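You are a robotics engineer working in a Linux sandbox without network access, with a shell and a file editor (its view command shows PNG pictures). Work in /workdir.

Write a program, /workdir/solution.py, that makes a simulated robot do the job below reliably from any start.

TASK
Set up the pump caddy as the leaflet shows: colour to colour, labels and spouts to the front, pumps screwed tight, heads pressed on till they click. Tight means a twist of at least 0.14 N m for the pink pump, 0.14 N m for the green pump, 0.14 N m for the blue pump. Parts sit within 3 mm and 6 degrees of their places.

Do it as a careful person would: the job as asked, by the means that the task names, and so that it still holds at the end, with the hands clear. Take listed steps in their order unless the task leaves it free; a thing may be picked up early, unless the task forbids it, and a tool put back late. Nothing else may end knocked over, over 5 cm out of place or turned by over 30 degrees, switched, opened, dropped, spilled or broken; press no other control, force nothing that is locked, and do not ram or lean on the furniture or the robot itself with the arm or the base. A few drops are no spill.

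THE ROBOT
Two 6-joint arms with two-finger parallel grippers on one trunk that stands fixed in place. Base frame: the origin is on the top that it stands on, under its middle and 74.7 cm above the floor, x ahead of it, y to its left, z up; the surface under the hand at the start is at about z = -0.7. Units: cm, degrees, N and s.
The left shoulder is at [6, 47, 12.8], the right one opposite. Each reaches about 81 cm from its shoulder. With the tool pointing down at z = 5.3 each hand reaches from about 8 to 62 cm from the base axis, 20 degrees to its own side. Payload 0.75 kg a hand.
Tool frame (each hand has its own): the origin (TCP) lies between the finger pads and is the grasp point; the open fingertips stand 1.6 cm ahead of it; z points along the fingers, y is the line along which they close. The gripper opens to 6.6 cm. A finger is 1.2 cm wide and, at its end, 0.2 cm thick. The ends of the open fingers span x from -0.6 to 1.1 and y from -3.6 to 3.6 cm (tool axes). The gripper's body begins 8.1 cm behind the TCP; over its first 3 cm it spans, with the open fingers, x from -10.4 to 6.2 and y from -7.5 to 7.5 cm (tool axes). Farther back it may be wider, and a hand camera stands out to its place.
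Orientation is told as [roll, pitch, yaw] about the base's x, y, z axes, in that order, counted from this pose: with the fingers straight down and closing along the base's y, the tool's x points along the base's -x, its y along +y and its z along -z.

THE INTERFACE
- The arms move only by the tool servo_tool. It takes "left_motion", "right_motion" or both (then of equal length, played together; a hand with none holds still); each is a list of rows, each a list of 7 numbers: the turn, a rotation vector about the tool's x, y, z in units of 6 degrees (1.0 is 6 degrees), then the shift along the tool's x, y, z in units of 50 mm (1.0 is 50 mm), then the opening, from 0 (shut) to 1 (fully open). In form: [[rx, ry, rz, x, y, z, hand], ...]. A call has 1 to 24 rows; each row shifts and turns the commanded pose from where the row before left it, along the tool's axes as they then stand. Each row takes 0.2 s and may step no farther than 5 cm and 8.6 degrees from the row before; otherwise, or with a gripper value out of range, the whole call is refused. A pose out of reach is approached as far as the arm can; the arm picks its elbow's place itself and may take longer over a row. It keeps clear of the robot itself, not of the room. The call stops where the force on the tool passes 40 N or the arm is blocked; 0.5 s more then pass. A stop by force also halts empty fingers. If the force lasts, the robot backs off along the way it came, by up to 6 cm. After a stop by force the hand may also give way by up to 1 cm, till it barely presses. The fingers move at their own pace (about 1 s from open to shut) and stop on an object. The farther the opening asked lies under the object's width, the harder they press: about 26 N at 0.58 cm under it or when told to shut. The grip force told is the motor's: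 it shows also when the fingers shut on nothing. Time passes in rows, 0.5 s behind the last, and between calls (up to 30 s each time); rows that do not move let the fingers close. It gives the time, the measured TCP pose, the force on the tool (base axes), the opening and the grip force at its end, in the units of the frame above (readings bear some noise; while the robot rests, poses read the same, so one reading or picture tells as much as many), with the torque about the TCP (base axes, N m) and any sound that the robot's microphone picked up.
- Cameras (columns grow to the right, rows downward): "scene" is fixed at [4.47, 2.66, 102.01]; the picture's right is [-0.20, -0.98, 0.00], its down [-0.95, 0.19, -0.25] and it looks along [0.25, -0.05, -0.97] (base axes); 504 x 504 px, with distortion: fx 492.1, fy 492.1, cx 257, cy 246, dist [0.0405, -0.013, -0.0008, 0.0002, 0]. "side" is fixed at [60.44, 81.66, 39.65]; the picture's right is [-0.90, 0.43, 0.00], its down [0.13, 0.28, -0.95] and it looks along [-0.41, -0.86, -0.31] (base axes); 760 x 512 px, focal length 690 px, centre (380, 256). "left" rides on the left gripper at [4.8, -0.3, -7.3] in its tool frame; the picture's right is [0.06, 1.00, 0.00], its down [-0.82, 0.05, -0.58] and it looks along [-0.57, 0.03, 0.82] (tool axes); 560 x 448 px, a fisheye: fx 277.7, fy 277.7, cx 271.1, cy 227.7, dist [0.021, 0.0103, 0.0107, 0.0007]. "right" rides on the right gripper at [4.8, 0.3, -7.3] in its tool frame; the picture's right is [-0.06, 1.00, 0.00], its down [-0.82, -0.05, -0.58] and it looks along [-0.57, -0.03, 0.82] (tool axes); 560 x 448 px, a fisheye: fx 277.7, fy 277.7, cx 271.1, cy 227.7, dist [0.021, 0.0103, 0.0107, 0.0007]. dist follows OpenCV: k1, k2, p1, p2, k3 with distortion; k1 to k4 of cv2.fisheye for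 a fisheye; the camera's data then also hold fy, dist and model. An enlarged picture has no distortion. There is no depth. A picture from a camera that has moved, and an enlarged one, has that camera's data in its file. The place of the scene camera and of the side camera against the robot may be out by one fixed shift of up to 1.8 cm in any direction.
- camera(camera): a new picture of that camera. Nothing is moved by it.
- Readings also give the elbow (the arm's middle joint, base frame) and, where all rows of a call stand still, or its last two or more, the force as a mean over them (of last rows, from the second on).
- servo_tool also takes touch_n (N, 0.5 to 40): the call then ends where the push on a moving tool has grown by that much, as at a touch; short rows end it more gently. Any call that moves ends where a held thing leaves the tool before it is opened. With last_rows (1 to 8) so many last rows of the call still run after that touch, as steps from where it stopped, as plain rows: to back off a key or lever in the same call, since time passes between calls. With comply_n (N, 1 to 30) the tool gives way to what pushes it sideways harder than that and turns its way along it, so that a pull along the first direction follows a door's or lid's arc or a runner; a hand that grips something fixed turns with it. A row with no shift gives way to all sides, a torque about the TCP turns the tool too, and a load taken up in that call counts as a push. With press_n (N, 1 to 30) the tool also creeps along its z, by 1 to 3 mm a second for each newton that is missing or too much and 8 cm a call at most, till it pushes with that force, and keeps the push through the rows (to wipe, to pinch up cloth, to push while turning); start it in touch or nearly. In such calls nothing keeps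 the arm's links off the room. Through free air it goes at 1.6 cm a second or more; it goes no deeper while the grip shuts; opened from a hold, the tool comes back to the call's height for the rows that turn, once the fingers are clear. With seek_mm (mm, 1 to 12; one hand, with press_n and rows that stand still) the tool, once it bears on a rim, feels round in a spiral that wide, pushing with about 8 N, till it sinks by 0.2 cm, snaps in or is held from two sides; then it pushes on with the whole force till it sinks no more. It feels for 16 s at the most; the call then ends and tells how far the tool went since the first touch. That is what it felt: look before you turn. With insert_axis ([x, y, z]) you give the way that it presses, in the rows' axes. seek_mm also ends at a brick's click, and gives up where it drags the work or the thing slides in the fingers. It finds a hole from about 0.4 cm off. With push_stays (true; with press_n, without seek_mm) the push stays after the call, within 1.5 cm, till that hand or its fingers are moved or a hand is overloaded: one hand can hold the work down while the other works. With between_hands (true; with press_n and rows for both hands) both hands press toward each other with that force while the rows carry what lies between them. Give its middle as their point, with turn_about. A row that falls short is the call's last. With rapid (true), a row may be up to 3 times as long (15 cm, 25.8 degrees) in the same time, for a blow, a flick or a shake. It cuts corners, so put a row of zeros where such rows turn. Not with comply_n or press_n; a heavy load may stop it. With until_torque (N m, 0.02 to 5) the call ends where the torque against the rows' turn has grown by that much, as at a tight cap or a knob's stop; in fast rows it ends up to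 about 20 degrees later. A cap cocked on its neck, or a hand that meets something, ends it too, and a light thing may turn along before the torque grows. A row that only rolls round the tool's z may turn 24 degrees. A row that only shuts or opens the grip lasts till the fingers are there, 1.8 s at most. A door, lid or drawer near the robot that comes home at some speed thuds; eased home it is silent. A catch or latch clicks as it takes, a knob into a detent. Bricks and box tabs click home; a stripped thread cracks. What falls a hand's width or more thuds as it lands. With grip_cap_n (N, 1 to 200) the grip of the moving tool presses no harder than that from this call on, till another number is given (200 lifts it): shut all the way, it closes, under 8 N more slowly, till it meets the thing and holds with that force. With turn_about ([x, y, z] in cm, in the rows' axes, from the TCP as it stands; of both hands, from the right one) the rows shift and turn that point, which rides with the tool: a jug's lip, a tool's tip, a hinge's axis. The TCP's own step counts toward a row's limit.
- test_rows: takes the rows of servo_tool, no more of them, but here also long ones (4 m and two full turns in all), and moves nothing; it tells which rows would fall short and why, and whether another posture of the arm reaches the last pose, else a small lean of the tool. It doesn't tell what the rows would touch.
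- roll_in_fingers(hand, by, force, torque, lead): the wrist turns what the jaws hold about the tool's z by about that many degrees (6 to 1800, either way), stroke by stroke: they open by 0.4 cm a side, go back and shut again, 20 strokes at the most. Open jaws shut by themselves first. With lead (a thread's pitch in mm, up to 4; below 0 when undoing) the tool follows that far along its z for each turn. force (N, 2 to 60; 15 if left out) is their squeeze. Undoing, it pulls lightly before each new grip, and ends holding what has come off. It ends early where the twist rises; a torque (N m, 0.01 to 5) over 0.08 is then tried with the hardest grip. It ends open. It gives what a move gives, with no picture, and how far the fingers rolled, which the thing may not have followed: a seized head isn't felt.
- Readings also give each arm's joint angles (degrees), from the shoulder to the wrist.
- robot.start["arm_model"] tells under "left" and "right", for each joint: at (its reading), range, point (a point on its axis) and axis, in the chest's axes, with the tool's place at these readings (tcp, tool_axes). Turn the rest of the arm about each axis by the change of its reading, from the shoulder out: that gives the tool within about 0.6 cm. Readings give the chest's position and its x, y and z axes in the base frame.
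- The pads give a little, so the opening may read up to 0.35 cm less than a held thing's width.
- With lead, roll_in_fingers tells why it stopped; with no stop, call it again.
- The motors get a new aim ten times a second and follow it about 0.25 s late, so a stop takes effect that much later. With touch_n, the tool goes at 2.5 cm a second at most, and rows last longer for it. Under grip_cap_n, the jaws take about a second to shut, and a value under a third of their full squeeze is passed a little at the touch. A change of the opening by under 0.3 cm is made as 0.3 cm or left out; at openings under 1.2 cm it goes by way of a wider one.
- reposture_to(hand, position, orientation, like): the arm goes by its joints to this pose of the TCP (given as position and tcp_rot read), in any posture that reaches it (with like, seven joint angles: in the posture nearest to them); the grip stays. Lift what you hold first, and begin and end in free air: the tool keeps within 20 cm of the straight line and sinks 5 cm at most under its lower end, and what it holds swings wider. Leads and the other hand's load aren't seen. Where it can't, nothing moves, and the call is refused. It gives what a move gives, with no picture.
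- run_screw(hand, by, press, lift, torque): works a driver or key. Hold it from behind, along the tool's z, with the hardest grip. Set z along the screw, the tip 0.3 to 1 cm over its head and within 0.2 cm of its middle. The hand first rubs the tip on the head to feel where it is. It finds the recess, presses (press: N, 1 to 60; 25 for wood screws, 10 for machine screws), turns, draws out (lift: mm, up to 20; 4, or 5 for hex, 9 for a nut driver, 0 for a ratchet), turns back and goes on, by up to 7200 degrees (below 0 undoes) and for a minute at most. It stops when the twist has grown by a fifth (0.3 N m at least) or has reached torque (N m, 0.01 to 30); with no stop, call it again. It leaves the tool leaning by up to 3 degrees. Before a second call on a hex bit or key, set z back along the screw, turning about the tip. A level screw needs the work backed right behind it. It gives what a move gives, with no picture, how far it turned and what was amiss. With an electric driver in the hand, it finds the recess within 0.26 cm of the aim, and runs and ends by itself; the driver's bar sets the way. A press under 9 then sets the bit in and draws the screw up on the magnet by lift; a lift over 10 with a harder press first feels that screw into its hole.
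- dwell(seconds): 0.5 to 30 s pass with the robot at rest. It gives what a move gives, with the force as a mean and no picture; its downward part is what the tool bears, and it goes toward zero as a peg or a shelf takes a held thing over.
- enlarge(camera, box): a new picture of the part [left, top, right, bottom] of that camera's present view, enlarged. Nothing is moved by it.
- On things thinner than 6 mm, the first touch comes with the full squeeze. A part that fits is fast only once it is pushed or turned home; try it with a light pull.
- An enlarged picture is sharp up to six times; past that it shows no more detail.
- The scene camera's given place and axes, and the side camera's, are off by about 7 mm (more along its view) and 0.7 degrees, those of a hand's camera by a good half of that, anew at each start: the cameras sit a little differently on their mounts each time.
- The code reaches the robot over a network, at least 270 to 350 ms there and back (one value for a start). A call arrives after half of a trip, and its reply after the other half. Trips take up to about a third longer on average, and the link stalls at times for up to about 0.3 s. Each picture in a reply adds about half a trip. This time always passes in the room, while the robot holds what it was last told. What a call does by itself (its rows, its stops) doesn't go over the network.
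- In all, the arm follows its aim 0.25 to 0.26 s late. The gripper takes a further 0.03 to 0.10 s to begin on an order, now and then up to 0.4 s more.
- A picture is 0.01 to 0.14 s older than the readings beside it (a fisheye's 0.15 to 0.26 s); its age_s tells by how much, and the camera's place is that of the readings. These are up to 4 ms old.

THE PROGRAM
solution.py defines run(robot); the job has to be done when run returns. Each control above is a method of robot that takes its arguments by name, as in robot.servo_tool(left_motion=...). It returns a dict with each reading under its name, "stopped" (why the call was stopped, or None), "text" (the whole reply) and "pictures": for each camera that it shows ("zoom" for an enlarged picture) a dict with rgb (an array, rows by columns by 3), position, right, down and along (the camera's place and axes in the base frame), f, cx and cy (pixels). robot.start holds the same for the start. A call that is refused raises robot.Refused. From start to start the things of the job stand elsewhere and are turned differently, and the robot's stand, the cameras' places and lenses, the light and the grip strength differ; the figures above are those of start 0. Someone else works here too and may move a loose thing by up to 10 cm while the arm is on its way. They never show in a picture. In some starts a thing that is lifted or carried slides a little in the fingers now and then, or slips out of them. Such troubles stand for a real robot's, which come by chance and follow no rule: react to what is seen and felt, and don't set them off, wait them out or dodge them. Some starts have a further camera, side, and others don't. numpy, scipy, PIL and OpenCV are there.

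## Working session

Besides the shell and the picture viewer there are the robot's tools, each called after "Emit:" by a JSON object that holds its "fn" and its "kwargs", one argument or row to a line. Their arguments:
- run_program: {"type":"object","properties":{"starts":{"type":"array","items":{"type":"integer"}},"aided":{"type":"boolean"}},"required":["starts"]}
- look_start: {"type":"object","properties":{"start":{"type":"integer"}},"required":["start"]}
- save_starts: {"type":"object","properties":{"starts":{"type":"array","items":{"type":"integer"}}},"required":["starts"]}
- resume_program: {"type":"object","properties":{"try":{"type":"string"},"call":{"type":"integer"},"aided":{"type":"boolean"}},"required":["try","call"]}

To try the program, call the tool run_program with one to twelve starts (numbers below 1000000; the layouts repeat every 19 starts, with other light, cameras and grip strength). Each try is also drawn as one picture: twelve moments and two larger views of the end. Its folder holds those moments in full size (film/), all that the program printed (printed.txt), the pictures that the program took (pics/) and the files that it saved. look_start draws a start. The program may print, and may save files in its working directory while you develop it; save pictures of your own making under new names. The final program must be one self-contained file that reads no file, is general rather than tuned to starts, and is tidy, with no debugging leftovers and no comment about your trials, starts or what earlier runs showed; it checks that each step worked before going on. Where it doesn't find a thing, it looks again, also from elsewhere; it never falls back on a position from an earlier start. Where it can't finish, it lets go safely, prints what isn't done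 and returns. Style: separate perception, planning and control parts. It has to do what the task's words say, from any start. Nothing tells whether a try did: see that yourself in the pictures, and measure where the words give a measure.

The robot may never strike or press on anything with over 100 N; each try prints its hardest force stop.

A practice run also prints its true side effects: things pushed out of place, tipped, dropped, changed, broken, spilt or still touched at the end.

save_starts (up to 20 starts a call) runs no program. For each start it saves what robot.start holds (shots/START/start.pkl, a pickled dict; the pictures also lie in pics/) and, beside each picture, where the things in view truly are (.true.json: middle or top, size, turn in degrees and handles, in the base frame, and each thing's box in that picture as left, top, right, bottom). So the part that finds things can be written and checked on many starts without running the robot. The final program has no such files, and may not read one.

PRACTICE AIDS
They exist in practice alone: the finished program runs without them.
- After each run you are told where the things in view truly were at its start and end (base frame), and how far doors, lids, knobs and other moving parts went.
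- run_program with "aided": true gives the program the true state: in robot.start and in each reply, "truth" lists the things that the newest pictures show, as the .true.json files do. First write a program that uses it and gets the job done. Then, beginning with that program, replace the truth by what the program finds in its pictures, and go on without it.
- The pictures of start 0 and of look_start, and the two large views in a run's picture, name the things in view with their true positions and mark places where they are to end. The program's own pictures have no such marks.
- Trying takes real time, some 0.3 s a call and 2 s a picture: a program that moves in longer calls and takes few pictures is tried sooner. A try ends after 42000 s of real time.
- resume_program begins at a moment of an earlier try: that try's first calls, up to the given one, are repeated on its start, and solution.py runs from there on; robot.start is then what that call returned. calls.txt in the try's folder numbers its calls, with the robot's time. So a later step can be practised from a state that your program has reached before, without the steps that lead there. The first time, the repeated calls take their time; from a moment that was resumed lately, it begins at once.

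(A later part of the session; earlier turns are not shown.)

Emit:
{"fn": "run_program", "kwargs": {
  "starts": [382,384,385,392,393,394,395,396,397,398,399,400]
}}

```text
start 382: the program ran to its end; ended at 1042 s after 572 calls; force stops 0; side effects: none; picture: runs/026_start382/film.png
truly, at the start (base frame, cm): pink shampoo bottle middle [49.3, 18.7, 6.0], turned 6.0 degrees; green conditioner bottle middle [20.2, 16.7, 6.0], turned 150.0 degrees; blue body wash bottle middle [41.4, 16.6, 6.0], turned 76.0 degrees; drip trough middle [42.8, -6.3, 1.7], turned -94.0 degrees; pink pump middle [23.5, -30.4, 6.9], turned -94.0 degrees; pink pump head middle [29.6, -22.9, 1.9], turned -94.0 degrees; green pump middle [37.5, -31.5, 6.9], turned -94.0 degrees; green pump head middle [22.6, -22.4, 1.9], turned -94.0 degrees; blue pump middle [30.5, -31.0, 6.9], turned -94.0 degrees; blue pump head middle [38.1, -21.4, 1.9], turned 134.0 degrees; pump caddy middle [28.4, -5.2, 2.5], turned -94.0 degrees; caddy work board middle [44.3, -6.4, 4.5], turned -94.0 degrees; caddy leaflet middle [61.6, -1.7, 14.0], turned -94.0 degrees; orange coupling middle [33.4, 36.2, 1.5], turned -102.0 degrees; green coupling middle [24.0, 36.9, 1.5], turned -102.0 degrees; inlet block middle [50.2, 38.8, 4.6], turned -94.0 degrees
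truly, at the end (base frame, cm): pink shampoo bottle middle [31.4, 1.7, 6.8], turned -94.0 degrees; green conditioner bottle middle [31.0, -5.4, 6.8], turned -94.0 degrees; blue body wash bottle middle [30.5, -12.6, 6.8], turned -95.0 degrees; drip trough middle [24.8, -5.0, 4.3], turned -94.0 degrees; pink pump middle [31.4, 1.7, 8.6], turned -84.0 degrees; pink pump head middle [30.0, 1.8, 14.3], turned -94.0 degrees; green pump middle [31.0, -5.4, 8.6], turned -64.0 degrees; green pump head middle [29.6, -5.3, 14.3], turned -94.0 degrees; blue pump middle [30.5, -12.6, 8.6], turned -65.0 degrees; blue pump head middle [29.0, -12.5, 14.3], turned -94.0 degrees; blue pyjama shorts middle [27.6, -66.3, 3.1], its own corners (two of the hem, then the upper outer ends) [[26.2, -70.9, -0.1], [38.0, -71.2, 0.0], [40.2, -60.5, 0.3], [25.5, -56.8, 0.1]], the middle of its top edge [35.4, -64.7, 0.0], 19% lying open; blue coupling middle [29.2, 42.6, 1.5], turned -102.0 degrees; pink coupling middle [38.5, 41.9, 1.5], turned -102.0 degrees; green coupling middle [24.0, 36.9, 1.5], turned -102.0 degrees; dosing pump middle [50.6, 60.8, 6.2], turned -94.0 degrees; orange coupling middle [33.4, 36.2, 1.5], turned -102.0 degrees
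The pump caddy is set up. Twist read on the pumps: pink 0.27, green 0.32, blue 0.27 N m.

start 384: the program ran to its end; ended at 1412 s after 746 calls; force stops 0; side effects: none; picture: runs/026_start384/film.png
truly, at the start (base frame, cm): pink shampoo bottle middle [44.1, 30.8, 6.0], turned -133.0 degrees; green conditioner bottle middle [23.8, 29.1, 6.0], turned -144.0 degrees; blue body wash bottle middle [41.2, 16.8, 6.0], turned 163.0 degrees; drip trough middle [45.6, -3.9, 1.8], turned 132.0 degrees; pink pump middle [29.4, -25.3, 7.0], turned -87.0 degrees; pink pump head middle [34.2, -18.8, 1.9], turned 12.0 degrees; green pump middle [43.4, -24.5, 7.0], turned -87.0 degrees; green pump head middle [27.5, -17.4, 1.9], turned -87.0 degrees; blue pump middle [36.4, -24.9, 7.0], turned -87.0 degrees; blue pump head middle [41.5, -16.6, 1.9], turned -87.0 degrees; pump caddy middle [31.1, 0.3, 2.6], turned -87.0 degrees; caddy work board middle [47.0, 1.2, 4.5], turned -87.0 degrees; caddy leaflet middle [63.6, 8.1, 14.0], turned -87.0 degrees; orange coupling middle [30.7, 42.1, 1.6], turned -95.0 degrees; green coupling middle [21.3, 41.6, 1.6], turned -95.0 degrees; blue pyjama shorts middle [38.0, -60.3, 3.2], its own corners (two of the hem, then the upper outer ends) [[37.2, -65.1, 0.0], [49.0, -63.9, 0.0], [49.8, -52.9, 0.3], [34.7, -51.2, 0.2]], the middle of its top edge [45.5, -57.7, 0.0], 19% lying open
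truly, at the end (base frame, cm): pink shampoo bottle middle [33.2, 7.7, 6.8], turned -87.0 degrees; green conditioner bottle middle [33.6, 0.5, 6.8], turned -87.0 degrees; blue body wash bottle middle [34.0, -6.7, 6.8], turned -88.0 degrees; drip trough middle [27.5, 0.2, 4.4], turned 93.0 degrees; pink pump middle [33.2, 7.7, 8.6], turned -94.0 degrees; pink pump head middle [31.8, 7.6, 14.4], turned -87.0 degrees; green pump middle [33.6, 0.5, 8.6], turned -65.0 degrees; green pump head middle [32.2, 0.4, 14.3], turned -87.0 degrees; blue pump middle [34.0, -6.7, 8.6], turned -36.0 degrees; blue pump head middle [32.5, -6.8, 14.3], turned -87.0 degrees; blue coupling middle [25.7, 47.9, 1.6], turned -95.0 degrees; blue pyjama shorts middle [38.0, -60.3, 3.2], its own corners (two of the hem, then the upper outer ends) [[37.2, -65.1, 0.0], [49.0, -63.9, 0.0], [49.8, -52.9, 0.3], [34.7, -51.2, 0.2]], the middle of its top edge [45.5, -57.7, 0.0], 19% lying open; pink coupling middle [35.1, 48.4, 1.6], turned -95.0 degrees; orange coupling middle [30.7, 42.1, 1.6], turned -95.0 degrees; green coupling middle [21.3, 41.6, 1.6], turned -95.0 degrees; inlet block middle [47.1, 46.8, 4.7], turned -87.0 degrees
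Setback: the left arm was stopped on its way: stopped in row 21 (left hand): the held thing left the tool; the commanded pose is now the measured one.
Setback: the right hand was stopped: stopped in row 4 (right hand): the held thing left the tool; the commanded pose is now the measured one.
The pump caddy is set up. Twist read on the pumps: pink 0.62, green 0.36, blue 0.34 N m.

start 385: the program ran to its end; ended at 1286 s after 702 calls; force stops 0; side effects: none; picture: runs/026_start385/film.png
truly, at the start (base frame, cm): pink shampoo bottle middle [43.4, 32.4, 6.0], turned -6.0 degrees; green conditioner bottle middle [29.3, 25.2, 6.0], turned 42.0 degrees; blue body wash bottle middle [26.8, 41.7, 3.2], turned -75.0 degrees; drip trough middle [41.4, 4.4, 1.7], turned 94.0 degrees; pink pump middle [27.9, -21.8, 6.9], turned -89.0 degrees; pink pump head middle [33.2, -13.7, 1.9], turned -89.0 degrees; green pump middle [41.9, -21.5, 6.9], turned -89.0 degrees; green pump head middle [26.3, -13.8, 1.9], turned -89.0 degrees; blue pump middle [34.9, -21.6, 6.9], turned -89.0 degrees; blue pump head middle [40.2, -13.5, 1.9], turned -89.0 degrees; pump caddy middle [30.3, 3.8, 2.5], turned -89.0 degrees; caddy work board middle [46.3, 4.1, 4.5], turned -89.0 degrees; caddy leaflet middle [63.0, 10.5, 14.0], turned -89.0 degrees; orange coupling middle [31.2, 45.5, 1.5], turned -97.0 degrees; green coupling middle [21.0, 45.3, 1.5], turned -111.0 degrees; inlet block middle [47.7, 49.7, 4.6], turned -89.0 degrees
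truly, at the end (base frame, cm): pink shampoo bottle middle [32.8, 11.0, 6.8], turned -89.0 degrees; green conditioner bottle middle [32.9, 3.8, 6.8], turned -90.0 degrees; blue body wash bottle middle [33.1, -3.3, 6.8], turned -89.0 degrees; drip trough middle [26.9, 3.6, 4.3], turned 91.0 degrees; pink pump middle [32.8, 11.0, 8.6], turned -160.0 degrees; pink pump head middle [31.3, 10.9, 14.3], turned -88.0 degrees; green pump middle [32.9, 3.8, 8.6], turned -94.0 degrees; green pump head middle [31.5, 3.8, 14.3], turned -89.0 degrees; blue pump middle [33.1, -3.3, 8.6], turned -78.0 degrees; blue pump head middle [31.6, -3.3, 14.3], turned -89.0 degrees; blue pyjama shorts middle [35.5, -57.0, 3.1], its own corners (two of the hem, then the upper outer ends) [[34.5, -61.8, -0.1], [46.3, -61.0, -0.1], [47.5, -50.0, 0.3], [32.5, -47.8, 0.1]], the middle of its top edge [43.1, -54.7, 0.0], 19% lying open; blue coupling middle [26.4, 51.4, 1.5], turned -97.0 degrees; pink coupling middle [35.8, 51.7, 1.5], turned -97.0 degrees; orange coupling middle [31.2, 45.5, 1.5], turned -97.0 degrees; green coupling middle [21.0, 45.3, 1.5], turned -111.0 degrees; inlet block middle [47.7, 49.7, 4.6], turned -89.0 degrees
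The pump caddy is set up. Twist read on the pumps: pink 0.28, green 0.30, blue 0.27 N m.

start 392: the program ran to its end; ended at 1078 s after 594 calls; force stops 0; side effects: none; picture: runs/026_start392/film.png
truly, at the start (base frame, cm): pink shampoo bottle middle [50.6, 20.2, 5.7], turned 33.0 degrees; green conditioner bottle middle [21.4, 17.0, 5.7], turned -12.0 degrees; blue body wash bottle middle [46.3, 5.9, 5.7], turned -61.0 degrees; drip trough middle [45.9, -7.4, 1.4], turned 67.0 degrees; pink pump middle [23.8, -31.4, 6.6], turned -96.0 degrees; pink pump head middle [29.9, -24.5, 1.6], turned 140.0 degrees; green pump middle [37.7, -32.8, 6.6], turned -96.0 degrees; green pump head middle [23.1, -23.3, 1.6], turned -96.0 degrees; blue pump middle [30.8, -32.1, 6.6], turned -96.0 degrees; blue pump head middle [37.0, -24.7, 1.6], turned -96.0 degrees; pink coupling middle [40.5, 40.6, 1.2], turned -104.0 degrees; blue coupling middle [31.1, 41.5, 1.2], turned -104.0 degrees; inlet block middle [52.1, 37.2, 4.3], turned -96.0 degrees; orange coupling middle [35.2, 35.0, 1.2], turned -104.0 degrees; dosing pump middle [53.0, 59.2, 5.9], turned -96.0 degrees; green coupling middle [25.9, 36.0, 1.2], turned -104.0 degrees
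truly, at the end (base frame, cm): pink shampoo bottle middle [32.5, 0.6, 6.5], turned -98.0 degrees; green conditioner bottle middle [31.8, -6.6, 6.5], turned -97.0 degrees; blue body wash bottle middle [31.1, -13.8, 6.5], turned -97.0 degrees; drip trough middle [25.8, -6.1, 4.0], turned 84.0 degrees; pink pump middle [32.5, 0.6, 8.3], turned -105.0 degrees; pink pump head middle [31.1, 0.7, 13.9], turned -96.0 degrees; green pump middle [31.8, -6.6, 8.3], turned -103.0 degrees; green pump head middle [30.4, -6.4, 13.9], turned -95.0 degrees; blue pump middle [31.1, -13.8, 8.3], turned -85.0 degrees; blue pump head middle [29.7, -13.6, 13.9], turned -96.0 degrees; blue pyjama shorts middle [27.0, -67.3, 2.8], its own corners (two of the hem, then the upper outer ends) [[25.5, -72.0, -0.4], [37.3, -72.5, -0.4], [39.8, -61.8, 0.0], [25.2, -57.8, -0.2]], the middle of its top edge [34.9, -65.9, -0.4], 19% lying open; blue coupling middle [31.1, 41.5, 1.2], turned -104.0 degrees; green coupling middle [25.9, 36.0, 1.2], turned -104.0 degrees; pink coupling middle [40.5, 40.6, 1.2], turned -104.0 degrees; orange coupling middle [35.2, 35.0, 1.2], turned -104.0 degrees; dosing pump middle [53.0, 59.2, 5.9], turned -96.0 degrees
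The pump caddy is set up. Twist read on the pumps: pink 0.30, green 0.45, blue 0.30 N m.

start 393: the program ran to its end; ended at 1015 s after 566 calls; force stops 0; side effects: none; picture: runs/026_start393/film.png
truly, at the start (base frame, cm): pink shampoo bottle middle [12.4, 13.8, 4.7], turned -119.0 degrees; green conditioner bottle middle [39.8, 17.0, 5.6], turned -2.0 degrees; blue body wash bottle middle [35.8, 8.9, 5.6], turned -44.0 degrees; drip trough middle [36.9, -14.9, 1.4], turned -86.0 degrees; pink pump middle [14.9, -32.9, 6.6], turned -104.0 degrees; pink pump head middle [22.2, -26.5, 1.5], turned -104.0 degrees; green pump middle [28.4, -36.4, 6.6], turned -104.0 degrees; green pump head middle [15.4, -24.8, 1.5], turned -104.0 degrees; blue pump middle [21.6, -34.7, 6.6], turned -104.0 degrees; blue pump head middle [29.0, -28.2, 1.5], turned -104.0 degrees; blue coupling middle [32.9, 38.0, 1.2], turned -112.0 degrees; pink coupling middle [42.0, 35.7, 1.2], turned -112.0 degrees; dosing pump middle [57.1, 52.3, 5.8], turned -104.0 degrees; orange coupling middle [36.0, 31.1, 1.2], turned -112.0 degrees; green coupling middle [26.9, 33.4, 1.2], turned -112.0 degrees; inlet block middle [53.0, 30.7, 4.3], turned -104.0 degrees
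truly, at the end (base frame, cm): pink shampoo bottle middle [28.2, -2.6, 6.4], turned -106.0 degrees; green conditioner bottle middle [26.4, -9.6, 6.4], turned -105.0 degrees; blue body wash bottle middle [24.7, -16.5, 6.4], turned -104.0 degrees; drip trough middle [20.6, -8.1, 4.0], turned -104.0 degrees; pink pump middle [28.2, -2.6, 8.2], turned -85.0 degrees; pink pump head middle [26.8, -2.3, 13.9], turned -104.0 degrees; green pump middle [26.4, -9.6, 8.2], turned -92.0 degrees; green pump head middle [25.0, -9.3, 13.9], turned -104.0 degrees; blue pump middle [24.7, -16.5, 8.2], turned -74.0 degrees; blue pump head middle [23.3, -16.2, 13.9], turned -104.0 degrees; blue pyjama shorts middle [12.7, -68.9, 2.7], its own corners (two of the hem, then the upper outer ends) [[10.6, -73.3, -0.4], [22.2, -75.6, -0.4], [26.2, -65.4, -0.1], [12.3, -59.2, -0.2]], the middle of its top edge [20.7, -68.7, -0.4], 19% lying open; blue coupling middle [32.9, 38.0, 1.2], turned -112.0 degrees; green coupling middle [26.9, 33.4, 1.2], turned -112.0 degrees; pink coupling middle [42.0, 35.7, 1.2], turned -112.0 degrees; orange coupling middle [36.0, 31.1, 1.2], turned -112.0 degrees; dosing pump middle [57.1, 52.3, 5.8], turned -104.0 degrees
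The pump caddy is set up. Twist read on the pumps: pink 0.30, green 0.52, blue 0.56 N m.

start 394: the program ran to its end; ended at 1120 s after 638 calls; force stops 0; side effects: none; picture: runs/026_start394/film.png
truly, at the start (base frame, cm): pink shampoo bottle middle [12.9, 17.7, 1.5], turned 133.0 degrees; green conditioner bottle middle [36.3, 27.4, 5.2], turned -176.0 degrees; blue body wash bottle middle [45.5, 28.4, 5.2], turned -60.0 degrees; drip trough middle [47.5, -7.9, 0.9], turned -90.0 degrees; pink pump middle [24.3, -25.8, 6.1], turned -93.0 degrees; pink pump head middle [30.2, -18.1, 1.1], turned -93.0 degrees; green pump middle [38.3, -26.4, 6.1], turned -93.0 degrees; green pump head middle [21.3, -19.0, 1.1], turned -55.0 degrees; blue pump middle [31.3, -26.1, 6.1], turned -93.0 degrees; blue pump head middle [37.2, -18.4, 1.1], turned -93.0 degrees; pump caddy middle [28.4, -0.5, 1.7], turned -93.0 degrees; caddy work board middle [44.4, -1.2, 3.7], turned -93.0 degrees; caddy leaflet middle [61.5, 4.1, 13.2], turned -93.0 degrees; orange coupling middle [32.2, 41.2, 0.7], turned -101.0 degrees; green coupling middle [22.8, 41.6, 0.7], turned -101.0 degrees; inlet block middle [48.9, 44.2, 3.8], turned -93.0 degrees
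truly, at the end (base frame, cm): pink shampoo bottle middle [31.3, 6.6, 6.0], turned -94.0 degrees; green conditioner bottle middle [31.0, -0.6, 6.0], turned -94.0 degrees; blue body wash bottle middle [30.8, -7.7, 6.0], turned -92.0 degrees; drip trough middle [25.0, -0.3, 3.5], turned -92.0 degrees; pink pump middle [31.3, 6.6, 7.8], turned -63.0 degrees; pink pump head middle [29.8, 6.6, 13.4], turned -92.0 degrees; green pump middle [31.0, -0.6, 7.8], turned -73.0 degrees; green pump head middle [29.5, -0.5, 13.4], turned -92.0 degrees; blue pump middle [30.8, -7.7, 7.8], turned -83.0 degrees; blue pump head middle [29.3, -7.7, 13.4], turned -92.0 degrees; blue pyjama shorts middle [29.4, -61.5, 2.3], its own corners (two of the hem, then the upper outer ends) [[28.2, -66.2, -0.9], [40.0, -66.1, -0.9], [41.9, -55.3, -0.5], [27.1, -52.1, -0.7]], the middle of its top edge [37.2, -59.7, -0.8], 19% lying open; blue coupling middle [27.8, 47.4, 0.7], turned -101.0 degrees; pink coupling middle [37.2, 46.9, 0.7], turned -101.0 degrees; green coupling middle [22.8, 41.6, 0.7], turned -101.0 degrees; orange coupling middle [32.2, 41.2, 0.7], turned -101.0 degrees; inlet block middle [48.9, 44.2, 3.8], turned -93.0 degrees
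The pump caddy is set up. Twist read on the pumps: pink 0.34, green 0.56, blue 0.27 N m.

start 395: the program ran to its end; ended at 977 s after 546 calls; force stops 0; side effects: none; picture: runs/026_start395/film.png
truly, at the start (base frame, cm): pink shampoo bottle middle [42.6, 5.3, 5.7], turned 132.0 degrees; green conditioner bottle middle [40.9, 17.7, 5.7], turned 51.0 degrees; blue body wash bottle middle [20.9, 19.4, 5.7], turned -69.0 degrees; drip trough middle [39.6, -21.3, 1.5], turned -110.0 degrees; pink pump middle [16.0, -33.1, 6.7], turned -99.0 degrees; pink pump head middle [22.7, -26.1, 1.6], turned -99.0 degrees; green pump middle [29.8, -35.3, 6.7], turned -99.0 degrees; green pump head middle [15.8, -25.0, 1.6], turned -99.0 degrees; blue pump middle [22.9, -34.2, 6.7], turned -99.0 degrees; blue pump head middle [29.6, -27.2, 1.6], turned -99.0 degrees; dosing pump middle [50.7, 55.5, 5.9], turned -99.0 degrees; pink coupling middle [37.1, 37.7, 1.3], turned -107.0 degrees; inlet block middle [48.4, 33.6, 4.4], turned -99.0 degrees; blue coupling middle [27.8, 39.2, 1.3], turned -107.0 degrees; orange coupling middle [31.5, 32.5, 1.3], turned -107.0 degrees; doser work board middle [49.7, 57.2, 2.5], turned -99.0 degrees
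truly, at the end (base frame, cm): pink shampoo bottle middle [26.7, -1.7, 6.5], turned -101.0 degrees; green conditioner bottle middle [25.5, -8.8, 6.5], turned -101.0 degrees; blue body wash bottle middle [24.4, -15.9, 6.5], turned -100.0 degrees; drip trough middle [19.6, -7.8, 4.1], turned -99.0 degrees; pink pump middle [26.7, -1.7, 8.3], turned -82.0 degrees; pink pump head middle [25.2, -1.5, 14.0], turned -99.0 degrees; green pump middle [25.5, -8.8, 8.3], turned -85.0 degrees; green pump head middle [24.1, -8.6, 14.0], turned -99.0 degrees; blue pump middle [24.4, -15.9, 8.3], turned -91.0 degrees; blue pump head middle [22.9, -15.7, 14.0], turned -99.0 degrees; blue pyjama shorts middle [17.1, -69.1, 2.9], its own corners (two of the hem, then the upper outer ends) [[15.3, -73.7, -0.3], [27.0, -75.0, -0.3], [30.1, -64.4, 0.0], [15.8, -59.5, -0.1]], the middle of its top edge [25.0, -68.2, -0.3], 19% lying open; blue coupling middle [27.8, 39.2, 1.3], turned -107.0 degrees; dosing pump middle [50.7, 55.5, 5.9], turned -99.0 degrees; pink coupling middle [37.1, 37.7, 1.3], turned -107.0 degrees; green coupling middle [22.2, 34.0, 1.3], turned -107.0 degrees; orange coupling middle [31.5, 32.5, 1.3], turned -107.0 degrees
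The pump caddy is set up. Twist read on the pumps: pink 0.31, green 0.32, blue 0.28 N m.

start 396: the program ran to its end; ended at 1019 s after 556 calls; force stops 0; side effects: none; picture: runs/026_start396/film.png
truly, at the start (base frame, cm): pink shampoo bottle middle [46.3, 19.3, 5.4], turned -174.0 degrees; green conditioner bottle middle [43.4, 9.2, 5.4], turned -144.0 degrees; blue body wash bottle middle [28.9, 9.2, 5.4], turned 141.0 degrees; drip trough middle [41.5, -7.8, 1.1], turned 105.0 degrees; pink pump middle [21.5, -32.4, 6.3], turned -99.0 degrees; pink pump head middle [28.3, -25.4, 1.3], turned -99.0 degrees; green pump middle [35.3, -34.7, 6.3], turned -99.0 degrees; green pump head middle [21.4, -24.3, 1.3], turned -99.0 degrees; blue pump middle [28.4, -33.5, 6.3], turned -99.0 degrees; blue pump head middle [36.9, -28.0, 1.3], turned 74.0 degrees; pump caddy middle [28.7, -7.7, 1.9], turned -99.0 degrees; caddy work board middle [44.4, -10.3, 3.9], turned -99.0 degrees; caddy leaflet middle [62.1, -7.2, 13.4], turned -99.0 degrees; orange coupling middle [37.3, 33.1, 0.9], turned -107.0 degrees; green coupling middle [28.1, 34.7, 0.9], turned -107.0 degrees; blue pyjama shorts middle [22.4, -68.4, 2.5], its own corners (two of the hem, then the upper outer ends) [[20.6, -73.0, -0.6], [32.3, -74.3, -0.6], [35.5, -63.8, -0.3], [21.2, -58.8, -0.5]], the middle of its top edge [30.3, -67.6, -0.6], 19% lying open
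truly, at the end (base frame, cm): pink shampoo bottle middle [32.4, -1.1, 6.2], turned -101.0 degrees; green conditioner bottle middle [31.2, -8.2, 6.2], turned -100.0 degrees; blue body wash bottle middle [30.0, -15.3, 6.2], turned -100.0 degrees; drip trough middle [25.2, -7.1, 3.7], turned 81.0 degrees; pink pump middle [32.4, -1.1, 8.0], turned -70.0 degrees; pink pump head middle [30.9, -0.9, 13.7], turned -99.0 degrees; green pump middle [31.2, -8.2, 8.0], turned -73.0 degrees; green pump head middle [29.8, -7.9, 13.7], turned -100.0 degrees; blue pump middle [30.0, -15.3, 8.0], turned -89.0 degrees; blue pump head middle [28.5, -15.1, 13.7], turned -99.0 degrees; blue pyjama shorts middle [22.4, -68.4, 2.5], its own corners (two of the hem, then the upper outer ends) [[20.6, -73.0, -0.6], [32.3, -74.3, -0.6], [35.5, -63.8, -0.3], [21.2, -58.8, -0.5]], the middle of its top edge [30.3, -67.6, -0.6], 19% lying open; blue coupling middle [33.7, 39.8, 0.9], turned -107.0 degrees; green coupling middle [28.1, 34.7, 0.9], turned -107.0 degrees; pink coupling middle [43.0, 38.3, 0.9], turned -107.0 degrees; orange coupling middle [37.3, 33.1, 0.9], turned -107.0 degrees; dosing pump middle [56.6, 56.1, 5.6], turned -99.0 degrees
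The pump caddy is set up. Twist read on the pumps: pink 0.27, green 0.30, blue 0.31 N m.

start 397: the program ran to its end; ended at 1231 s after 682 calls; force stops 0; side effects: none; picture: runs/026_start397/film.png
truly, at the start (base frame, cm): pink shampoo bottle middle [33.9, 20.1, 5.5], turned 11.0 degrees; green conditioner bottle middle [25.0, 27.9, 5.5], turned -19.0 degrees; blue body wash bottle middle [11.2, 26.2, 1.8], turned -25.0 degrees; drip trough middle [47.2, 1.0, 1.3], turned 82.0 degrees; pink pump middle [28.5, -23.5, 6.5], turned -88.0 degrees; pink pump head middle [33.8, -15.3, 1.4], turned -88.0 degrees; green pump middle [42.5, -23.1, 6.5], turned -88.0 degrees; green pump head middle [26.8, -15.5, 1.4], turned -88.0 degrees; blue pump middle [35.5, -23.3, 6.5], turned -88.0 degrees; blue pump head middle [40.8, -15.1, 1.4], turned -88.0 degrees; pump caddy middle [30.8, 2.1, 2.1], turned -88.0 degrees; caddy work board middle [46.8, 2.6, 4.0], turned -88.0 degrees; caddy leaflet middle [63.5, 9.0, 13.5], turned -88.0 degrees; orange coupling middle [31.5, 43.9, 1.1], turned -96.0 degrees; blue pyjama shorts middle [36.2, -58.7, 2.7], its own corners (two of the hem, then the upper outer ends) [[35.3, -63.5, -0.5], [47.1, -62.5, -0.5], [48.2, -51.6, -0.2], [33.2, -49.5, -0.3]], the middle of its top edge [43.8, -56.3, -0.5], 19% lying open; green coupling middle [22.1, 43.6, 1.1], turned -96.0 degrees
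truly, at the end (base frame, cm): pink shampoo bottle middle [33.2, 9.4, 6.3], turned -90.0 degrees; green conditioner bottle middle [33.4, 2.2, 6.3], turned -89.0 degrees; blue body wash bottle middle [33.6, -5.0, 6.3], turned -91.0 degrees; drip trough middle [27.4, 2.2, 3.9], turned 92.0 degrees; pink pump middle [33.2, 9.4, 8.1], turned -97.0 degrees; pink pump head middle [31.7, 9.4, 13.8], turned -88.0 degrees; green pump middle [33.4, 2.2, 8.1], turned -61.0 degrees; green pump head middle [31.9, 2.1, 13.8], turned -88.0 degrees; blue pump middle [33.6, -5.0, 8.1], turned -72.0 degrees; blue pump head middle [32.1, -5.0, 13.8], turned -88.0 degrees; blue pyjama shorts middle [36.2, -58.7, 2.7], its own corners (two of the hem, then the upper outer ends) [[35.3, -63.5, -0.5], [47.1, -62.5, -0.5], [48.2, -51.6, -0.2], [33.2, -49.5, -0.3]], the middle of its top edge [43.8, -56.3, -0.5], 19% lying open; blue coupling middle [26.6, 49.8, 1.1], turned -96.0 degrees; pink coupling middle [36.0, 50.0, 1.1], turned -96.0 degrees; green coupling middle [22.1, 43.6, 1.1], turned -96.0 degrees; orange coupling middle [31.5, 43.9, 1.1], turned -96.0 degrees; inlet block middle [47.9, 48.1, 4.2], turned -88.0 degrees
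The pump caddy is set up. Twist read on the pumps: pink 0.28, green 0.28, blue 0.42 N m.

start 398: the program ran to its end; ended at 990 s after 547 calls; force stops 0; side effects: none; picture: runs/026_start398/film.png
truly, at the start (base frame, cm): pink shampoo bottle middle [24.4, 18.6, 6.1], turned 1.0 degrees; green conditioner bottle middle [19.3, 10.6, 6.1], turned -37.0 degrees; blue body wash bottle middle [47.1, 17.3, 6.1], turned 89.0 degrees; drip trough middle [44.0, -22.6, 1.9], turned -95.0 degrees; pink pump middle [20.1, -33.3, 7.1], turned -95.0 degrees; pink pump head middle [26.3, -25.9, 2.0], turned -95.0 degrees; green pump middle [34.0, -34.6, 7.1], turned -95.0 degrees; green pump head middle [19.4, -25.2, 2.0], turned -95.0 degrees; blue pump middle [27.0, -34.0, 7.1], turned -95.0 degrees; blue pump head middle [33.3, -26.5, 2.0], turned -95.0 degrees; pump caddy middle [25.5, -8.2, 2.7], turned -95.0 degrees; caddy work board middle [41.4, -9.7, 4.6], turned -95.0 degrees; caddy leaflet middle [58.8, -5.4, 14.1], turned -95.0 degrees; orange coupling middle [31.4, 33.2, 1.7], turned -104.0 degrees; green coupling middle [22.0, 34.1, 1.7], turned -104.0 degrees; inlet block middle [48.2, 35.3, 4.8], turned -95.0 degrees
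truly, at the end (base frame, cm): pink shampoo bottle middle [28.8, -1.3, 6.9], turned -98.0 degrees; green conditioner bottle middle [28.1, -8.5, 6.9], turned -98.0 degrees; blue body wash bottle middle [27.4, -15.6, 6.9], turned -98.0 degrees; drip trough middle [22.0, -7.8, 4.5], turned -95.0 degrees; pink pump middle [28.8, -1.3, 8.7], turned -80.0 degrees; pink pump head middle [27.3, -1.1, 14.5], turned -95.0 degrees; green pump middle [28.1, -8.5, 8.7], turned -91.0 degrees; green pump head middle [26.6, -8.3, 14.4], turned -96.0 degrees; blue pump middle [27.4, -15.6, 8.7], turned -76.0 degrees; blue pump head middle [25.9, -15.5, 14.4], turned -96.0 degrees; blue pyjama shorts middle [23.4, -69.2, 3.3], its own corners (two of the hem, then the upper outer ends) [[21.9, -73.8, 0.1], [33.7, -74.4, 0.1], [36.1, -63.7, 0.4], [21.5, -59.7, 0.3]], the middle of its top edge [31.2, -67.8, 0.1], 19% lying open; blue coupling middle [27.3, 39.6, 1.7], turned -104.0 degrees; dosing pump middle [49.1, 57.4, 6.3], turned -95.0 degrees; pink coupling middle [36.6, 38.7, 1.7], turned -104.0 degrees; green coupling middle [22.0, 34.1, 1.7], turned -104.0 degrees; orange coupling middle [31.4, 33.2, 1.7], turned -104.0 degrees
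The pump caddy is set up. Twist read on the pumps: pink 0.27, green 0.35, blue 0.43 N m.

start 399: the program ran to its end; ended at 1189 s after 624 calls; force stops 0; side effects: none; picture: runs/026_start399/film.png
truly, at the start (base frame, cm): pink shampoo bottle middle [31.1, 24.8, 5.4], turned -28.0 degrees; green conditioner bottle middle [39.6, 11.2, 5.4], turned -67.0 degrees; blue body wash bottle middle [42.5, 31.8, 2.6], turned 99.0 degrees; drip trough middle [43.8, -5.8, 1.2], turned -99.0 degrees; pink pump middle [22.7, -28.5, 6.4], turned -99.0 degrees; pink pump head middle [29.3, -21.4, 1.3], turned -99.0 degrees; green pump middle [36.5, -30.5, 6.4], turned -99.0 degrees; green pump head middle [22.4, -20.3, 1.3], turned -99.0 degrees; blue pump middle [29.6, -29.5, 6.4], turned -99.0 degrees; blue pump head middle [36.2, -22.4, 1.3], turned -99.0 degrees; pump caddy middle [29.4, -3.7, 2.0], turned -99.0 degrees; caddy work board middle [45.2, -6.1, 3.9], turned -99.0 degrees; caddy leaflet middle [62.8, -2.6, 13.4], turned -99.0 degrees; orange coupling middle [37.5, 37.3, 1.0], turned -106.0 degrees; green coupling middle [28.2, 38.7, 1.0], turned -106.0 degrees; inlet block middle [54.4, 38.6, 4.1], turned -99.0 degrees
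truly, at the end (base frame, cm): pink shampoo bottle middle [33.1, 3.0, 6.2], turned -100.0 degrees; green conditioner bottle middle [32.0, -4.1, 6.2], turned -100.0 degrees; blue body wash bottle middle [30.9, -11.2, 6.2], turned -100.0 degrees; drip trough middle [26.0, -3.2, 3.8], turned -98.0 degrees; pink pump middle [33.1, 3.0, 8.0], turned -85.0 degrees; pink pump head middle [31.6, 3.2, 13.7], turned -98.0 degrees; green pump middle [32.0, -4.1, 8.0], turned -67.0 degrees; green pump head middle [30.5, -3.9, 13.7], turned -99.0 degrees; blue pump middle [30.9, -11.2, 8.0], turned -43.0 degrees; blue pump head middle [29.4, -11.0, 13.7], turned -99.0 degrees; blue pyjama shorts middle [24.1, -64.5, 2.6], its own corners (two of the hem, then the upper outer ends) [[22.4, -69.0, -0.6], [34.1, -70.2, -0.6], [37.1, -59.6, -0.3], [22.7, -54.9, -0.4]], the middle of its top edge [32.0, -63.5, -0.6], 19% lying open; blue coupling middle [33.7, 43.9, 1.0], turned -107.0 degrees; green coupling middle [28.2, 38.7, 1.0], turned -107.0 degrees; pink coupling middle [43.0, 42.5, 1.0], turned -107.0 degrees; orange coupling middle [37.5, 37.3, 1.0], turned -107.0 degrees; dosing pump middle [56.4, 60.5, 5.6], turned -99.0 degrees
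Setback: the left arm was stopped on its way: stopped in row 8 (left hand): the held thing left the tool; the commanded pose is now the measured one.
The pump caddy is set up. Twist read on the pumps: pink 0.45, green 0.28, blue 0.27 N m.

start 400: the program ran to its end; ended at 1075 s after 580 calls; force stops 0; side effects: none; picture: runs/026_start400/film.png
truly, at the start (base frame, cm): pink shampoo bottle middle [38.1, -11.4, 6.1], turned -149.0 degrees; green conditioner bottle middle [9.0, 14.1, 5.2], turned -112.0 degrees; blue body wash bottle middle [35.8, 30.9, 3.3], turned -22.0 degrees; drip trough middle [39.5, 2.1, 1.8], turned 57.0 degrees; pink pump middle [19.5, -31.0, 7.0], turned -94.0 degrees; pink pump head middle [25.5, -23.4, 2.0], turned -94.0 degrees; green pump middle [33.5, -31.9, 7.0], turned -94.0 degrees; green pump head middle [18.5, -23.0, 2.0], turned -94.0 degrees; blue pump middle [26.5, -31.5, 7.0], turned -94.0 degrees; blue pump head middle [32.5, -23.9, 2.0], turned -94.0 degrees; inlet block middle [45.5, 38.4, 4.7], turned -94.0 degrees; pink coupling middle [33.8, 41.4, 1.6], turned -102.0 degrees; dosing pump middle [45.6, 60.5, 6.3], turned -94.0 degrees; tube chart middle [60.7, 51.0, 14.1], turned -94.0 degrees; orange coupling middle [28.7, 35.8, 1.6], turned -102.0 degrees; blue coupling middle [24.4, 42.1, 1.6], turned -102.0 degrees
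truly, at the end (base frame, cm): pink shampoo bottle middle [27.1, 1.2, 6.9], turned -96.0 degrees; green conditioner bottle middle [26.7, -6.0, 6.9], turned -96.0 degrees; blue body wash bottle middle [26.2, -13.2, 6.9], turned -96.0 degrees; drip trough middle [20.7, -5.6, 4.4], turned 87.0 degrees; pink pump middle [27.1, 1.2, 8.7], turned -70.0 degrees; pink pump head middle [25.7, 1.3, 14.4], turned -94.0 degrees; green pump middle [26.7, -6.0, 8.7], turned -69.0 degrees; green pump head middle [25.2, -5.9, 14.3], turned -93.0 degrees; blue pump middle [26.2, -13.2, 8.7], turned -73.0 degrees; blue pump head middle [24.7, -13.1, 14.3], turned -94.0 degrees; blue pyjama shorts middle [23.9, -66.8, 3.2], its own corners (two of the hem, then the upper outer ends) [[22.6, -71.5, 0.1], [34.4, -71.7, 0.1], [36.5, -60.9, 0.4], [21.7, -57.4, 0.2]], the middle of its top edge [31.7, -65.2, 0.1], 19% lying open; dosing pump middle [45.6, 60.5, 6.3], turned -94.0 degrees; blue coupling middle [24.4, 42.1, 1.6], turned -102.0 degrees; pink coupling middle [33.8, 41.4, 1.6], turned -102.0 degrees; orange coupling middle [28.7, 35.8, 1.6], turned -102.0 degrees; green coupling middle [19.3, 36.4, 1.6], turned -102.0 degrees
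The pump caddy is set up. Twist read on the pumps: pink 0.27, green 0.32, blue 0.29 N m.
```

```bash
cd /workdir && cat runs/02[2346]_start*/log.txt | grep HEARD | sed 's/^\[[^]]*\] //' | sort | uniq -c; for s in 384 393 394; do echo == $s; grep -E "slice|STROKE|stroke to" runs/026_start$s/log.txt | grep -B7 -A2 -E "twist 0\.[56]" | cut -c1-150; done
```

```text
    136 HEARD snap
      4 HEARD thud
== 384
[364 735] STROKE turned 280 tight False height 0.22 [-7.20  2.66 10.27] None
[368 747] stroke to 84 twist -0.24 [-7.32  2.73 12.16] [-1.7, 1.7, -0.1] 3.07
[369 748]   slice 87 twist 0.00 [ 0.00 -0.02 -0.01] [0.8, -3.0, 0.9] 3.07
[370 749]   slice 90 twist 0.25 [ 0.00 -0.00  0.00] [1.1, -3.6, -0.8] 3.07
[371 750]   slice 94 twist 0.26 [ 0.01  0.00 -0.00] [0.2, -2.3, 1.0] 3.07
[372 752]   slice 98 twist 0.36 [ 0.01  0.00  0.00] [2.1, -3.1, -0.2] 3.07
[377 759] STROKE turned 241 tight True height 0.06 [-7.16  2.66 10.11] None
[381 765]   slice -142 twist 0.62 [ 0.03 -0.03  0.00] [3.5, -5.9, 1.7] 3.07
[386 770] STROKE turned 2 tight True height 0.00 [-7.22  2.62 10.05] None
[431 853] stroke to 137 twist 0.04 [  0.16   2.63  12.65] [2.5, 4.8, 5.6] 3.11
== 393
[363 672] stroke to 50 twist -0.10 [  0.05   2.55  12.09] [-0.1, -0.1, 1.5] 3.09
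[364 673]   slice 53 twist 0.05 [-0.04 -0.02 -0.00] [0.7, 2.7, -0.2] 3.09
[365 674]   slice 56 twist 0.23 [-0.01  0.00 -0.01] [-0.8, -4.2, -0.3] 3.09
[366 676]   slice 60 twist 0.23 [-0.02  0.01 -0.01] [4.6, 3.8, 4.6] 3.09
[367 676]   slice 64 twist 0.26 [-0.02  0.01 -0.01] [3.2, 3.3, 1.4] 3.09
[368 678]   slice 68 twist 0.35 [ 0.01  0.01  0.00] [-2.2, -4.9, 0.6] 3.09
[373 685] STROKE turned 219 tight True height 0.00 [  0.02   2.70  10.05] None
[376 689]   slice -149 twist 0.52 [ 0.01 -0.02 -0.00] [-0.3, 2.4, -0.2] 3.09
[381 694] STROKE turned 2 tight True height -0.00 [  0.05   2.65  10.05] None
[426 777] stroke to 137 twist 0.09 [  7.39   2.61  12.55] [4.7, 6.4, 10.2] 3.04
--
[453 836] stroke to 43 twist -0.23 [  7.31   2.54  12.09] [2.5, 1.7, 4.4] 3.05
[454 837]   slice 44 twist 0.12 [ 0.01  0.04  0.00] [1.5, 1.3, 2.3] 3.04
[455 838]   slice 48 twist 0.22 [ 0.01  0.04  0.00] [2.7, 2.8, 1.9] 3.04
[456 839]   slice 52 twist 0.26 [-0.02  0.03 -0.00] [1.3, 2.0, 0.1] 3.04
[457 840]   slice 56 twist 0.31 [-0.02  0.03 -0.00] [1.4, 2.3, 0.3] 3.04
[462 846] STROKE turned 208 tight True height 0.00 [  7.30   2.71  10.05] None
[465 851]   slice -151 twist 0.26 [-0.01 -0.04 -0.00] [-0.6, 0.9, 2.0] 3.04
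[466 852]   slice -148 twist 0.56 [-0.01 -0.05  0.00] [1.8, 3.2, 0.2] 3.05
[471 857] STROKE turned 5 tight True height 0.00 [  7.29   2.65  10.05] None
== 394
[371 672]   slice 70 twist 0.12 [ 0.01  0.00 -0.00] [4.2, 6.9, 2.1] 3.08
[372 673]   slice 74 twist 0.21 [-0.01  0.00 -0.01] [4.1, 7.9, 2.8] 3.08
[373 674]   slice 78 twist 0.25 [-0.00  0.01 -0.01] [-2.7, -6.8, 0.7] 3.08
[374 675]   slice 82 twist 0.23 [-0.00  0.03 -0.01] [-0.6, -2.8, -0.6] 3.08
[375 676]   slice 86 twist 0.26 [ 0.00  0.07 -0.03] [-1.6, -4.7, 0.6] 3.08
[376 677]   slice 89 twist 0.29 [-0.01  0.05 -0.03] [-2.9, -6.2, -0.1] 3.08
[381 683] STROKE turned 235 tight True height 0.03 [  0.01   2.73  10.08] None
[385 689]   slice -145 twist 0.56 [-0.02 -0.01  0.00] [-0.1, -0.9, 1.5] 3.08
[390 694] STROKE turned 1 tight True height 0.01 [-0.01  2.71 10.06] None
[437 774] stroke to 137 twist 0.03 [  7.28   2.68  12.27] [1.1, 2.7, 4.5] 3.06
```

```bash
cd /workdir && cat src/60_control.py
```

```text
# ======================================================================================
# Control
# ======================================================================================

class Friction:
    """Each joint stops short of its aim: by its sag, and by a dead band against the way that it was moving.

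    Both have a fixed share and one that grows with the joint's load. They are tracked as the arm moves.
    """

    TYPICAL = [[0, 0.17, 0, 0], [0, 0.45, -0.16, 0.08], [0, 0.3, -0.09, 0.04],
               [0, 0.12, -0.5, 0.4], [0, 0.18, 0, 0.3], [0, 0.17, 0, 0]]
    DOUBT = [[0.15, 0.08, 0, 0], [0.3, 0.2, 0.03, 0.03], [0.3, 0.2, 0.03, 0.03],
             [0.1, 0.08, 0.3, 0.3], [0.12, 0.1, 0.3, 0.3], [0.15, 0.08, 0, 0]]
    DRIFT = np.array([[0.12, 0.03], [0.25, 0.15], [0.25, 0.12], [0.1, 0.04], [0.15, 0.05], [0.15, 0.03]])

    def __init__(self):
        self.state = np.array(self.TYPICAL, float)
        self.covariance = np.array([np.diag(doubt) ** 2 for doubt in self.DOUBT])

    @staticmethod
    def terms(ways, torques):
        return np.c_[np.ones(6), ways, torques, ways * abs(torques)]

    def lead(self, ways, torques):
        return (self.terms(ways, torques) * self.state).sum(1)

    def learn(self, ways, torques, lags, travel):
        self.covariance[:, [0, 1], [0, 1]] += (self.DRIFT * np.clip(travel / 25, 0.3, 1.0)) ** 2
        for joint in np.flatnonzero(ways):
            h, P = self.terms(ways, torques)[joint], self.covariance[joint]
            gain = P @ h / (h @ P @ h + 0.12 ** 2)
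            self.state[joint] += gain * np.clip(lags[joint] - h @ self.state[joint], -1.2, 1.2)
            self.covariance[joint] = P - np.outer(gain, h @ P)
        self.state[:, [1, 3]] = np.maximum(self.state[:, [1, 3]], [0.03, 0.0])


def told_tool(reply, side):
    turn = Rotation.from_euler("xyz", reply[side + "_tcp_rot"], degrees=True).as_matrix()
    return pose(turn @ FINGERS_DOWN, reply[side + "_position"])


class Arm:
    """One arm with its hand. Poses are the tool's true ones, in the world."""

    ROW_SHIFT, ROW_TURN, ROW_ROLL, ROWS = 4.8, 8.3 * DEG, 23.0, 24
    COARSENESS = [1.5, 4.0, 2.0, 0.7, 0.7, 0.3]  # how loath each joint is to be used for a small correction
    STIFFNESS = np.array([0.75, 4.6, 4.0, 0.18, 0.65, 0.18])  # N m for each degree that a joint is held back
    MOST_GIVE = 6.0  # degrees by which a joint may be held back in pressing
    CALLS_PER_RESET = 14
    STRETCHED = 24.0  # the elbow's reading below which the arm is all but straight

    def __init__(self, robot, side):
        self.robot, self.side = robot, side
        self.kinematics = Kinematics(robot.start, side)
        self.told_mount = inverse(told_tool(robot.start, side)) @ Picture(robot.start["pictures"][side]).told
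        self.calibration = Calibration(self.kinematics, np.eye(4), self.told_mount)
        self.friction = Friction()
        self.aim = told_tool(robot.start, side)  # where the motors are told to put the tool, in the base frame
        self.aim_age = math.inf  # rows add to the aim, so it is known less well with each call
        self.opening = FULL_OPENING
        self.correction = np.eye(4)  # from the calibrated pose to the one that the last picture showed
        self.held, self.hold, self.grip = None, None, None  # the part in the fingers, its pose in the tool's frame
        self.clicked = False  # whether a click has been heard since the fingers last moved
        self.read(robot.start)

    def read(self, reply):
        q = np.array(reply[self.side + "_joint angles"])[Kinematics.JOINTS]
        self.q = self.kinematics.refine(q, told_tool(reply, self.side))
        self.width = reply[self.side + "_width"]
        self.twist = reply[self.side + "_wrist_torque"][2]  # against screwing down
        self.clicked |= bool(re.search("snap|click", str(reply.get("heard"))))
        self.reply = reply  # DEV
        return reply.get("stopped")

    def tool_at(self, q):
        return self.correction @ self.calibration.tool(q)

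    @property
    def tool(self):
        return self.tool_at(self.q)

    @property
    def load(self):
        """The pose of the held part."""
        return self.tool @ self.hold

    @property
    def grips_load(self):
        return abs(self.width + 0.15 - self.grip.width) < 0.5

    @property
    def shoulder(self):
        return apply(self.calibration.base, self.kinematics.shoulder)

    @property
    def rolled(self):
        """How far the wrist stands turned in the way that screws down, in degrees."""
        return self.q @ self.kinematics.roll

    def solve(self, target):
        return self.calibration.solve(inverse(self.correction) @ target)

    def rates(self, q, point):
        """The twist at a point of the tool's frame for each degree of each joint."""
        tool, axes = self.tool_at(q), np.kron(np.eye(2), self.calibration.base[:3, :3])
        return carrying(tool[:3, 3], apply(tool, point)) @ axes @ self.kinematics.jacobian(q)[1]

    def torques(self, q):
        return self.kinematics.torques(q, self.held.mass if self.held else 0.0)

    def lead(self, q, ways):
        return self.friction.lead(ways, self.torques(q))

    # ---- commands to the robot

    def forget_aim(self):
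        self.aim_age = math.inf

    def reposture(self, q):
        """Sets the motors' aim anew, to a posture nearby; to be done in free air."""
        aim = self.kinematics.forward(q + self.lead(q, np.zeros(6)))
        turn = Rotation.from_matrix(aim[:3, :3] @ FINGERS_DOWN).as_euler("xyz", degrees=True)
        with contextlib.suppress(self.robot.Refused):
            self.read(self.robot.reposture_to(hand=self.side, position=aim[:3, 3].tolist(), orientation=turn.tolist(),
                                              like=np.insert(q, 2, 0.0).tolist()))
            self.aim, self.aim_age = aim, 0

    def play(self, moves, **options):
        """Plays moves of the tool in its own axes, one a row. Tells why it stopped, if it did."""
        for first in range(0, len(moves), self.ROWS):
            batch = moves[first:first + self.ROWS]
            rows = [np.r_[rot_vector(T[:3, :3]) / (6 * DEG), T[:3, 3] / 5, self.opening / FULL_OPENING].tolist()
                    for T in batch]
            try:
                stopped = self.read(self.robot.servo_tool(**{self.side + "_motion": rows}, **options))
            except self.robot.Refused as refusal:
                raise Trouble(f"a move of the {self.side} arm was refused: {refusal}") from None
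            self.aim, self.aim_age = rigid(functools.reduce(np.matmul, batch, self.aim)), self.aim_age + 1
            if stopped:
                log("stopped", stopped[:150])
                self.aim, self.aim_age = self.kinematics.forward(self.q), math.inf
                return stopped
        return None

    def send(self, aims):
        """Plays aims of the tool in the base frame, one a row where they are near enough."""
        steps = [self.aim]
        for end in aims:
            last = steps[-1]
            twist = twist_between(last, end)
            count = math.ceil(max(np.linalg.norm(twist[:3]) / self.ROW_SHIFT,
                                  np.linalg.norm(twist[3:]) / self.ROW_TURN, 1e-6))
            steps += [nudged(last, twist * (k + 1) / count) for k in range(count)]
        return self.play([inverse(a) @ b for a, b in zip(steps, steps[1:])])

    def roll(self, degrees, pace=ROW_ROLL, **options):
        """Turns the last joint alone, by `pace` degrees a row at most."""
        count = math.ceil(max(abs(degrees), 1e-6) / pace)
        return self.play([pose(rot(Z * degrees * DEG / count))] * count, **options)

    def set_opening(self, opening):
        self.opening, self.clicked = opening, False
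        self.play([np.eye(4)])

    # ---- moves

    def follow(self, path, free=True):
        """Leads the joints along a path, one posture a row, each ahead by what its friction takes."""
        aims, ways, turned_at, start = [], np.zeros(6), self.q.copy(), self.q
        for q in path:
            moved = q - turned_at
            ways = np.where(abs(moved) > 0.06, np.sign(moved), ways)
            turned_at = np.where((abs(moved) > 0.06) | (moved * ways > 0), q, turned_at)
            aims.append(q + self.lead(q, ways))
        stopped = self.send([self.kinematics.forward(q) for q in aims + aims[-1:] * 2])
        if free and not stopped:
            self.friction.learn(ways, self.torques(self.q), aims[-1] - self.q, abs(self.q - start).max())
        return stopped

    def travel(self, route):
        """Moves the joints evenly from posture to posture, easing off at each."""
        if self.q[2] < self.STRETCHED < route[0][2]:  # led by rows, a straight elbow might fold the wrong way
            step = route[0] - self.q
            self.reposture(self.q + step * min(1.0, (self.STRETCHED + 10 - self.q[2]) / step[2]))
        elif self.aim_age > self.CALLS_PER_RESET:
            self.reposture(self.q)
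        path, last, pace = [], self.q, 0.7 if self.held else 0.95
        for q in route:
            shift, turn = stride(self, last, q)
            rows = max(shift / self.ROW_SHIFT, turn / self.ROW_TURN) / pace
            speeds = np.minimum(np.minimum(np.arange(1, rows + 3), np.arange(1, rows + 3)[::-1]), 2.5)
            path += [last + (q - last) * share for share in np.cumsum(speeds) / speeds.sum()]
            last = q
        stopped = self.follow(path)
        if stopped:
            raise Trouble(f"the {self.side} arm was stopped on its way: {stopped}")

    def straight(self, target, step):
        """Postures that lead the tool straight to the target, `step` apart."""
        start = self.tool
        twist = twist_between(start, target)
        count = math.ceil(max(np.linalg.norm(twist[:3]), 15 * np.linalg.norm(twist[3:]), 1e-6) / step)
        path = [self.solve(nudged(start, twist * (k + 1) / count)) for k in range(count)]
        if any(q is None or np.any(q < self.kinematics.limits[:, 0]) or np.any(q > self.kinematics.limits[:, 1])
               for q in path) or abs(np.diff([self.q] + path, axis=0)).max() > 25:
            raise Trouble(f"the {self.side} arm cannot reach there")
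        return path

    def move(self, target, step=1.2):
        stopped = self.follow(self.straight(target, step))
        if stopped:
            raise Trouble(f"the {self.side} hand was stopped: {stopped}")

    def push(self, target, step=0.5):
        """Moves straight towards a target that the tool may not get to. Gives by how much it fell short."""
        way = unit(target[:3, 3] - self.tool[:3, 3])
        self.follow(self.straight(target, step), free=False)
        log("push left", fmt(twist_between(self.tool, target)), "F", self.reply[self.side + "_contact_force"], "w", self.width)
        return way @ (target[:3, 3] - self.tool[:3, 3])

    def press(self, target, force, point):
        """Bears straight down with a force (N) at a point of the tool's frame, keeping the tool over the target."""
        q = self.straight(shifted(target, Z * (self.tool[2, 3] - target[2, 3])), 5.0)[-1]
        give = -force * self.rates(q, point)[2] / (100 * DEG) / self.STIFFNESS
        give /= max(1.0, abs(give).max() / self.MOST_GIVE)
        aim = self.kinematics.forward(q + give + self.lead(q, np.clip((q + give - self.q) / 0.1, -1, 1)))
        stopped = self.send([blend(self.aim, aim, share) for share in (0.4, 0.7, 1.0, 1.0)])
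        log("press %.0f left" % force, fmt(twist_between(self.tool, target)), "F", self.reply[self.side + "_contact_force"], "give", give, self.reply.get("heard", ""))
        return stopped

    def relax(self):
        """Takes the push off whatever the hand touches."""
        self.follow([self.q], free=False)

    def settle(self, target, point=(0, 0, 0), shift=0.06, turn=0.7 * DEG, tries=5):
        """Corrects the last small error as it shows at a point of the tool's frame, best with the finest joints."""
        allowed = np.r_[shift, shift, 0.22, np.broadcast_to(turn, 3)]
        for n in range(tries + 1):
            tool = self.tool
            miss = carrying(tool[:3, 3], apply(tool, point)) @ twist_between(tool, target) / allowed
            if abs(miss).max() < 1 or n == tries:
                break
            J = self.rates(self.q, point) / allowed[:, None]
            self.follow([self.q + np.linalg.solve(J.T @ J + np.diag(self.COARSENESS) ** 2, J.T @ miss)])
        log("settled", n, fmt(miss * allowed))
```

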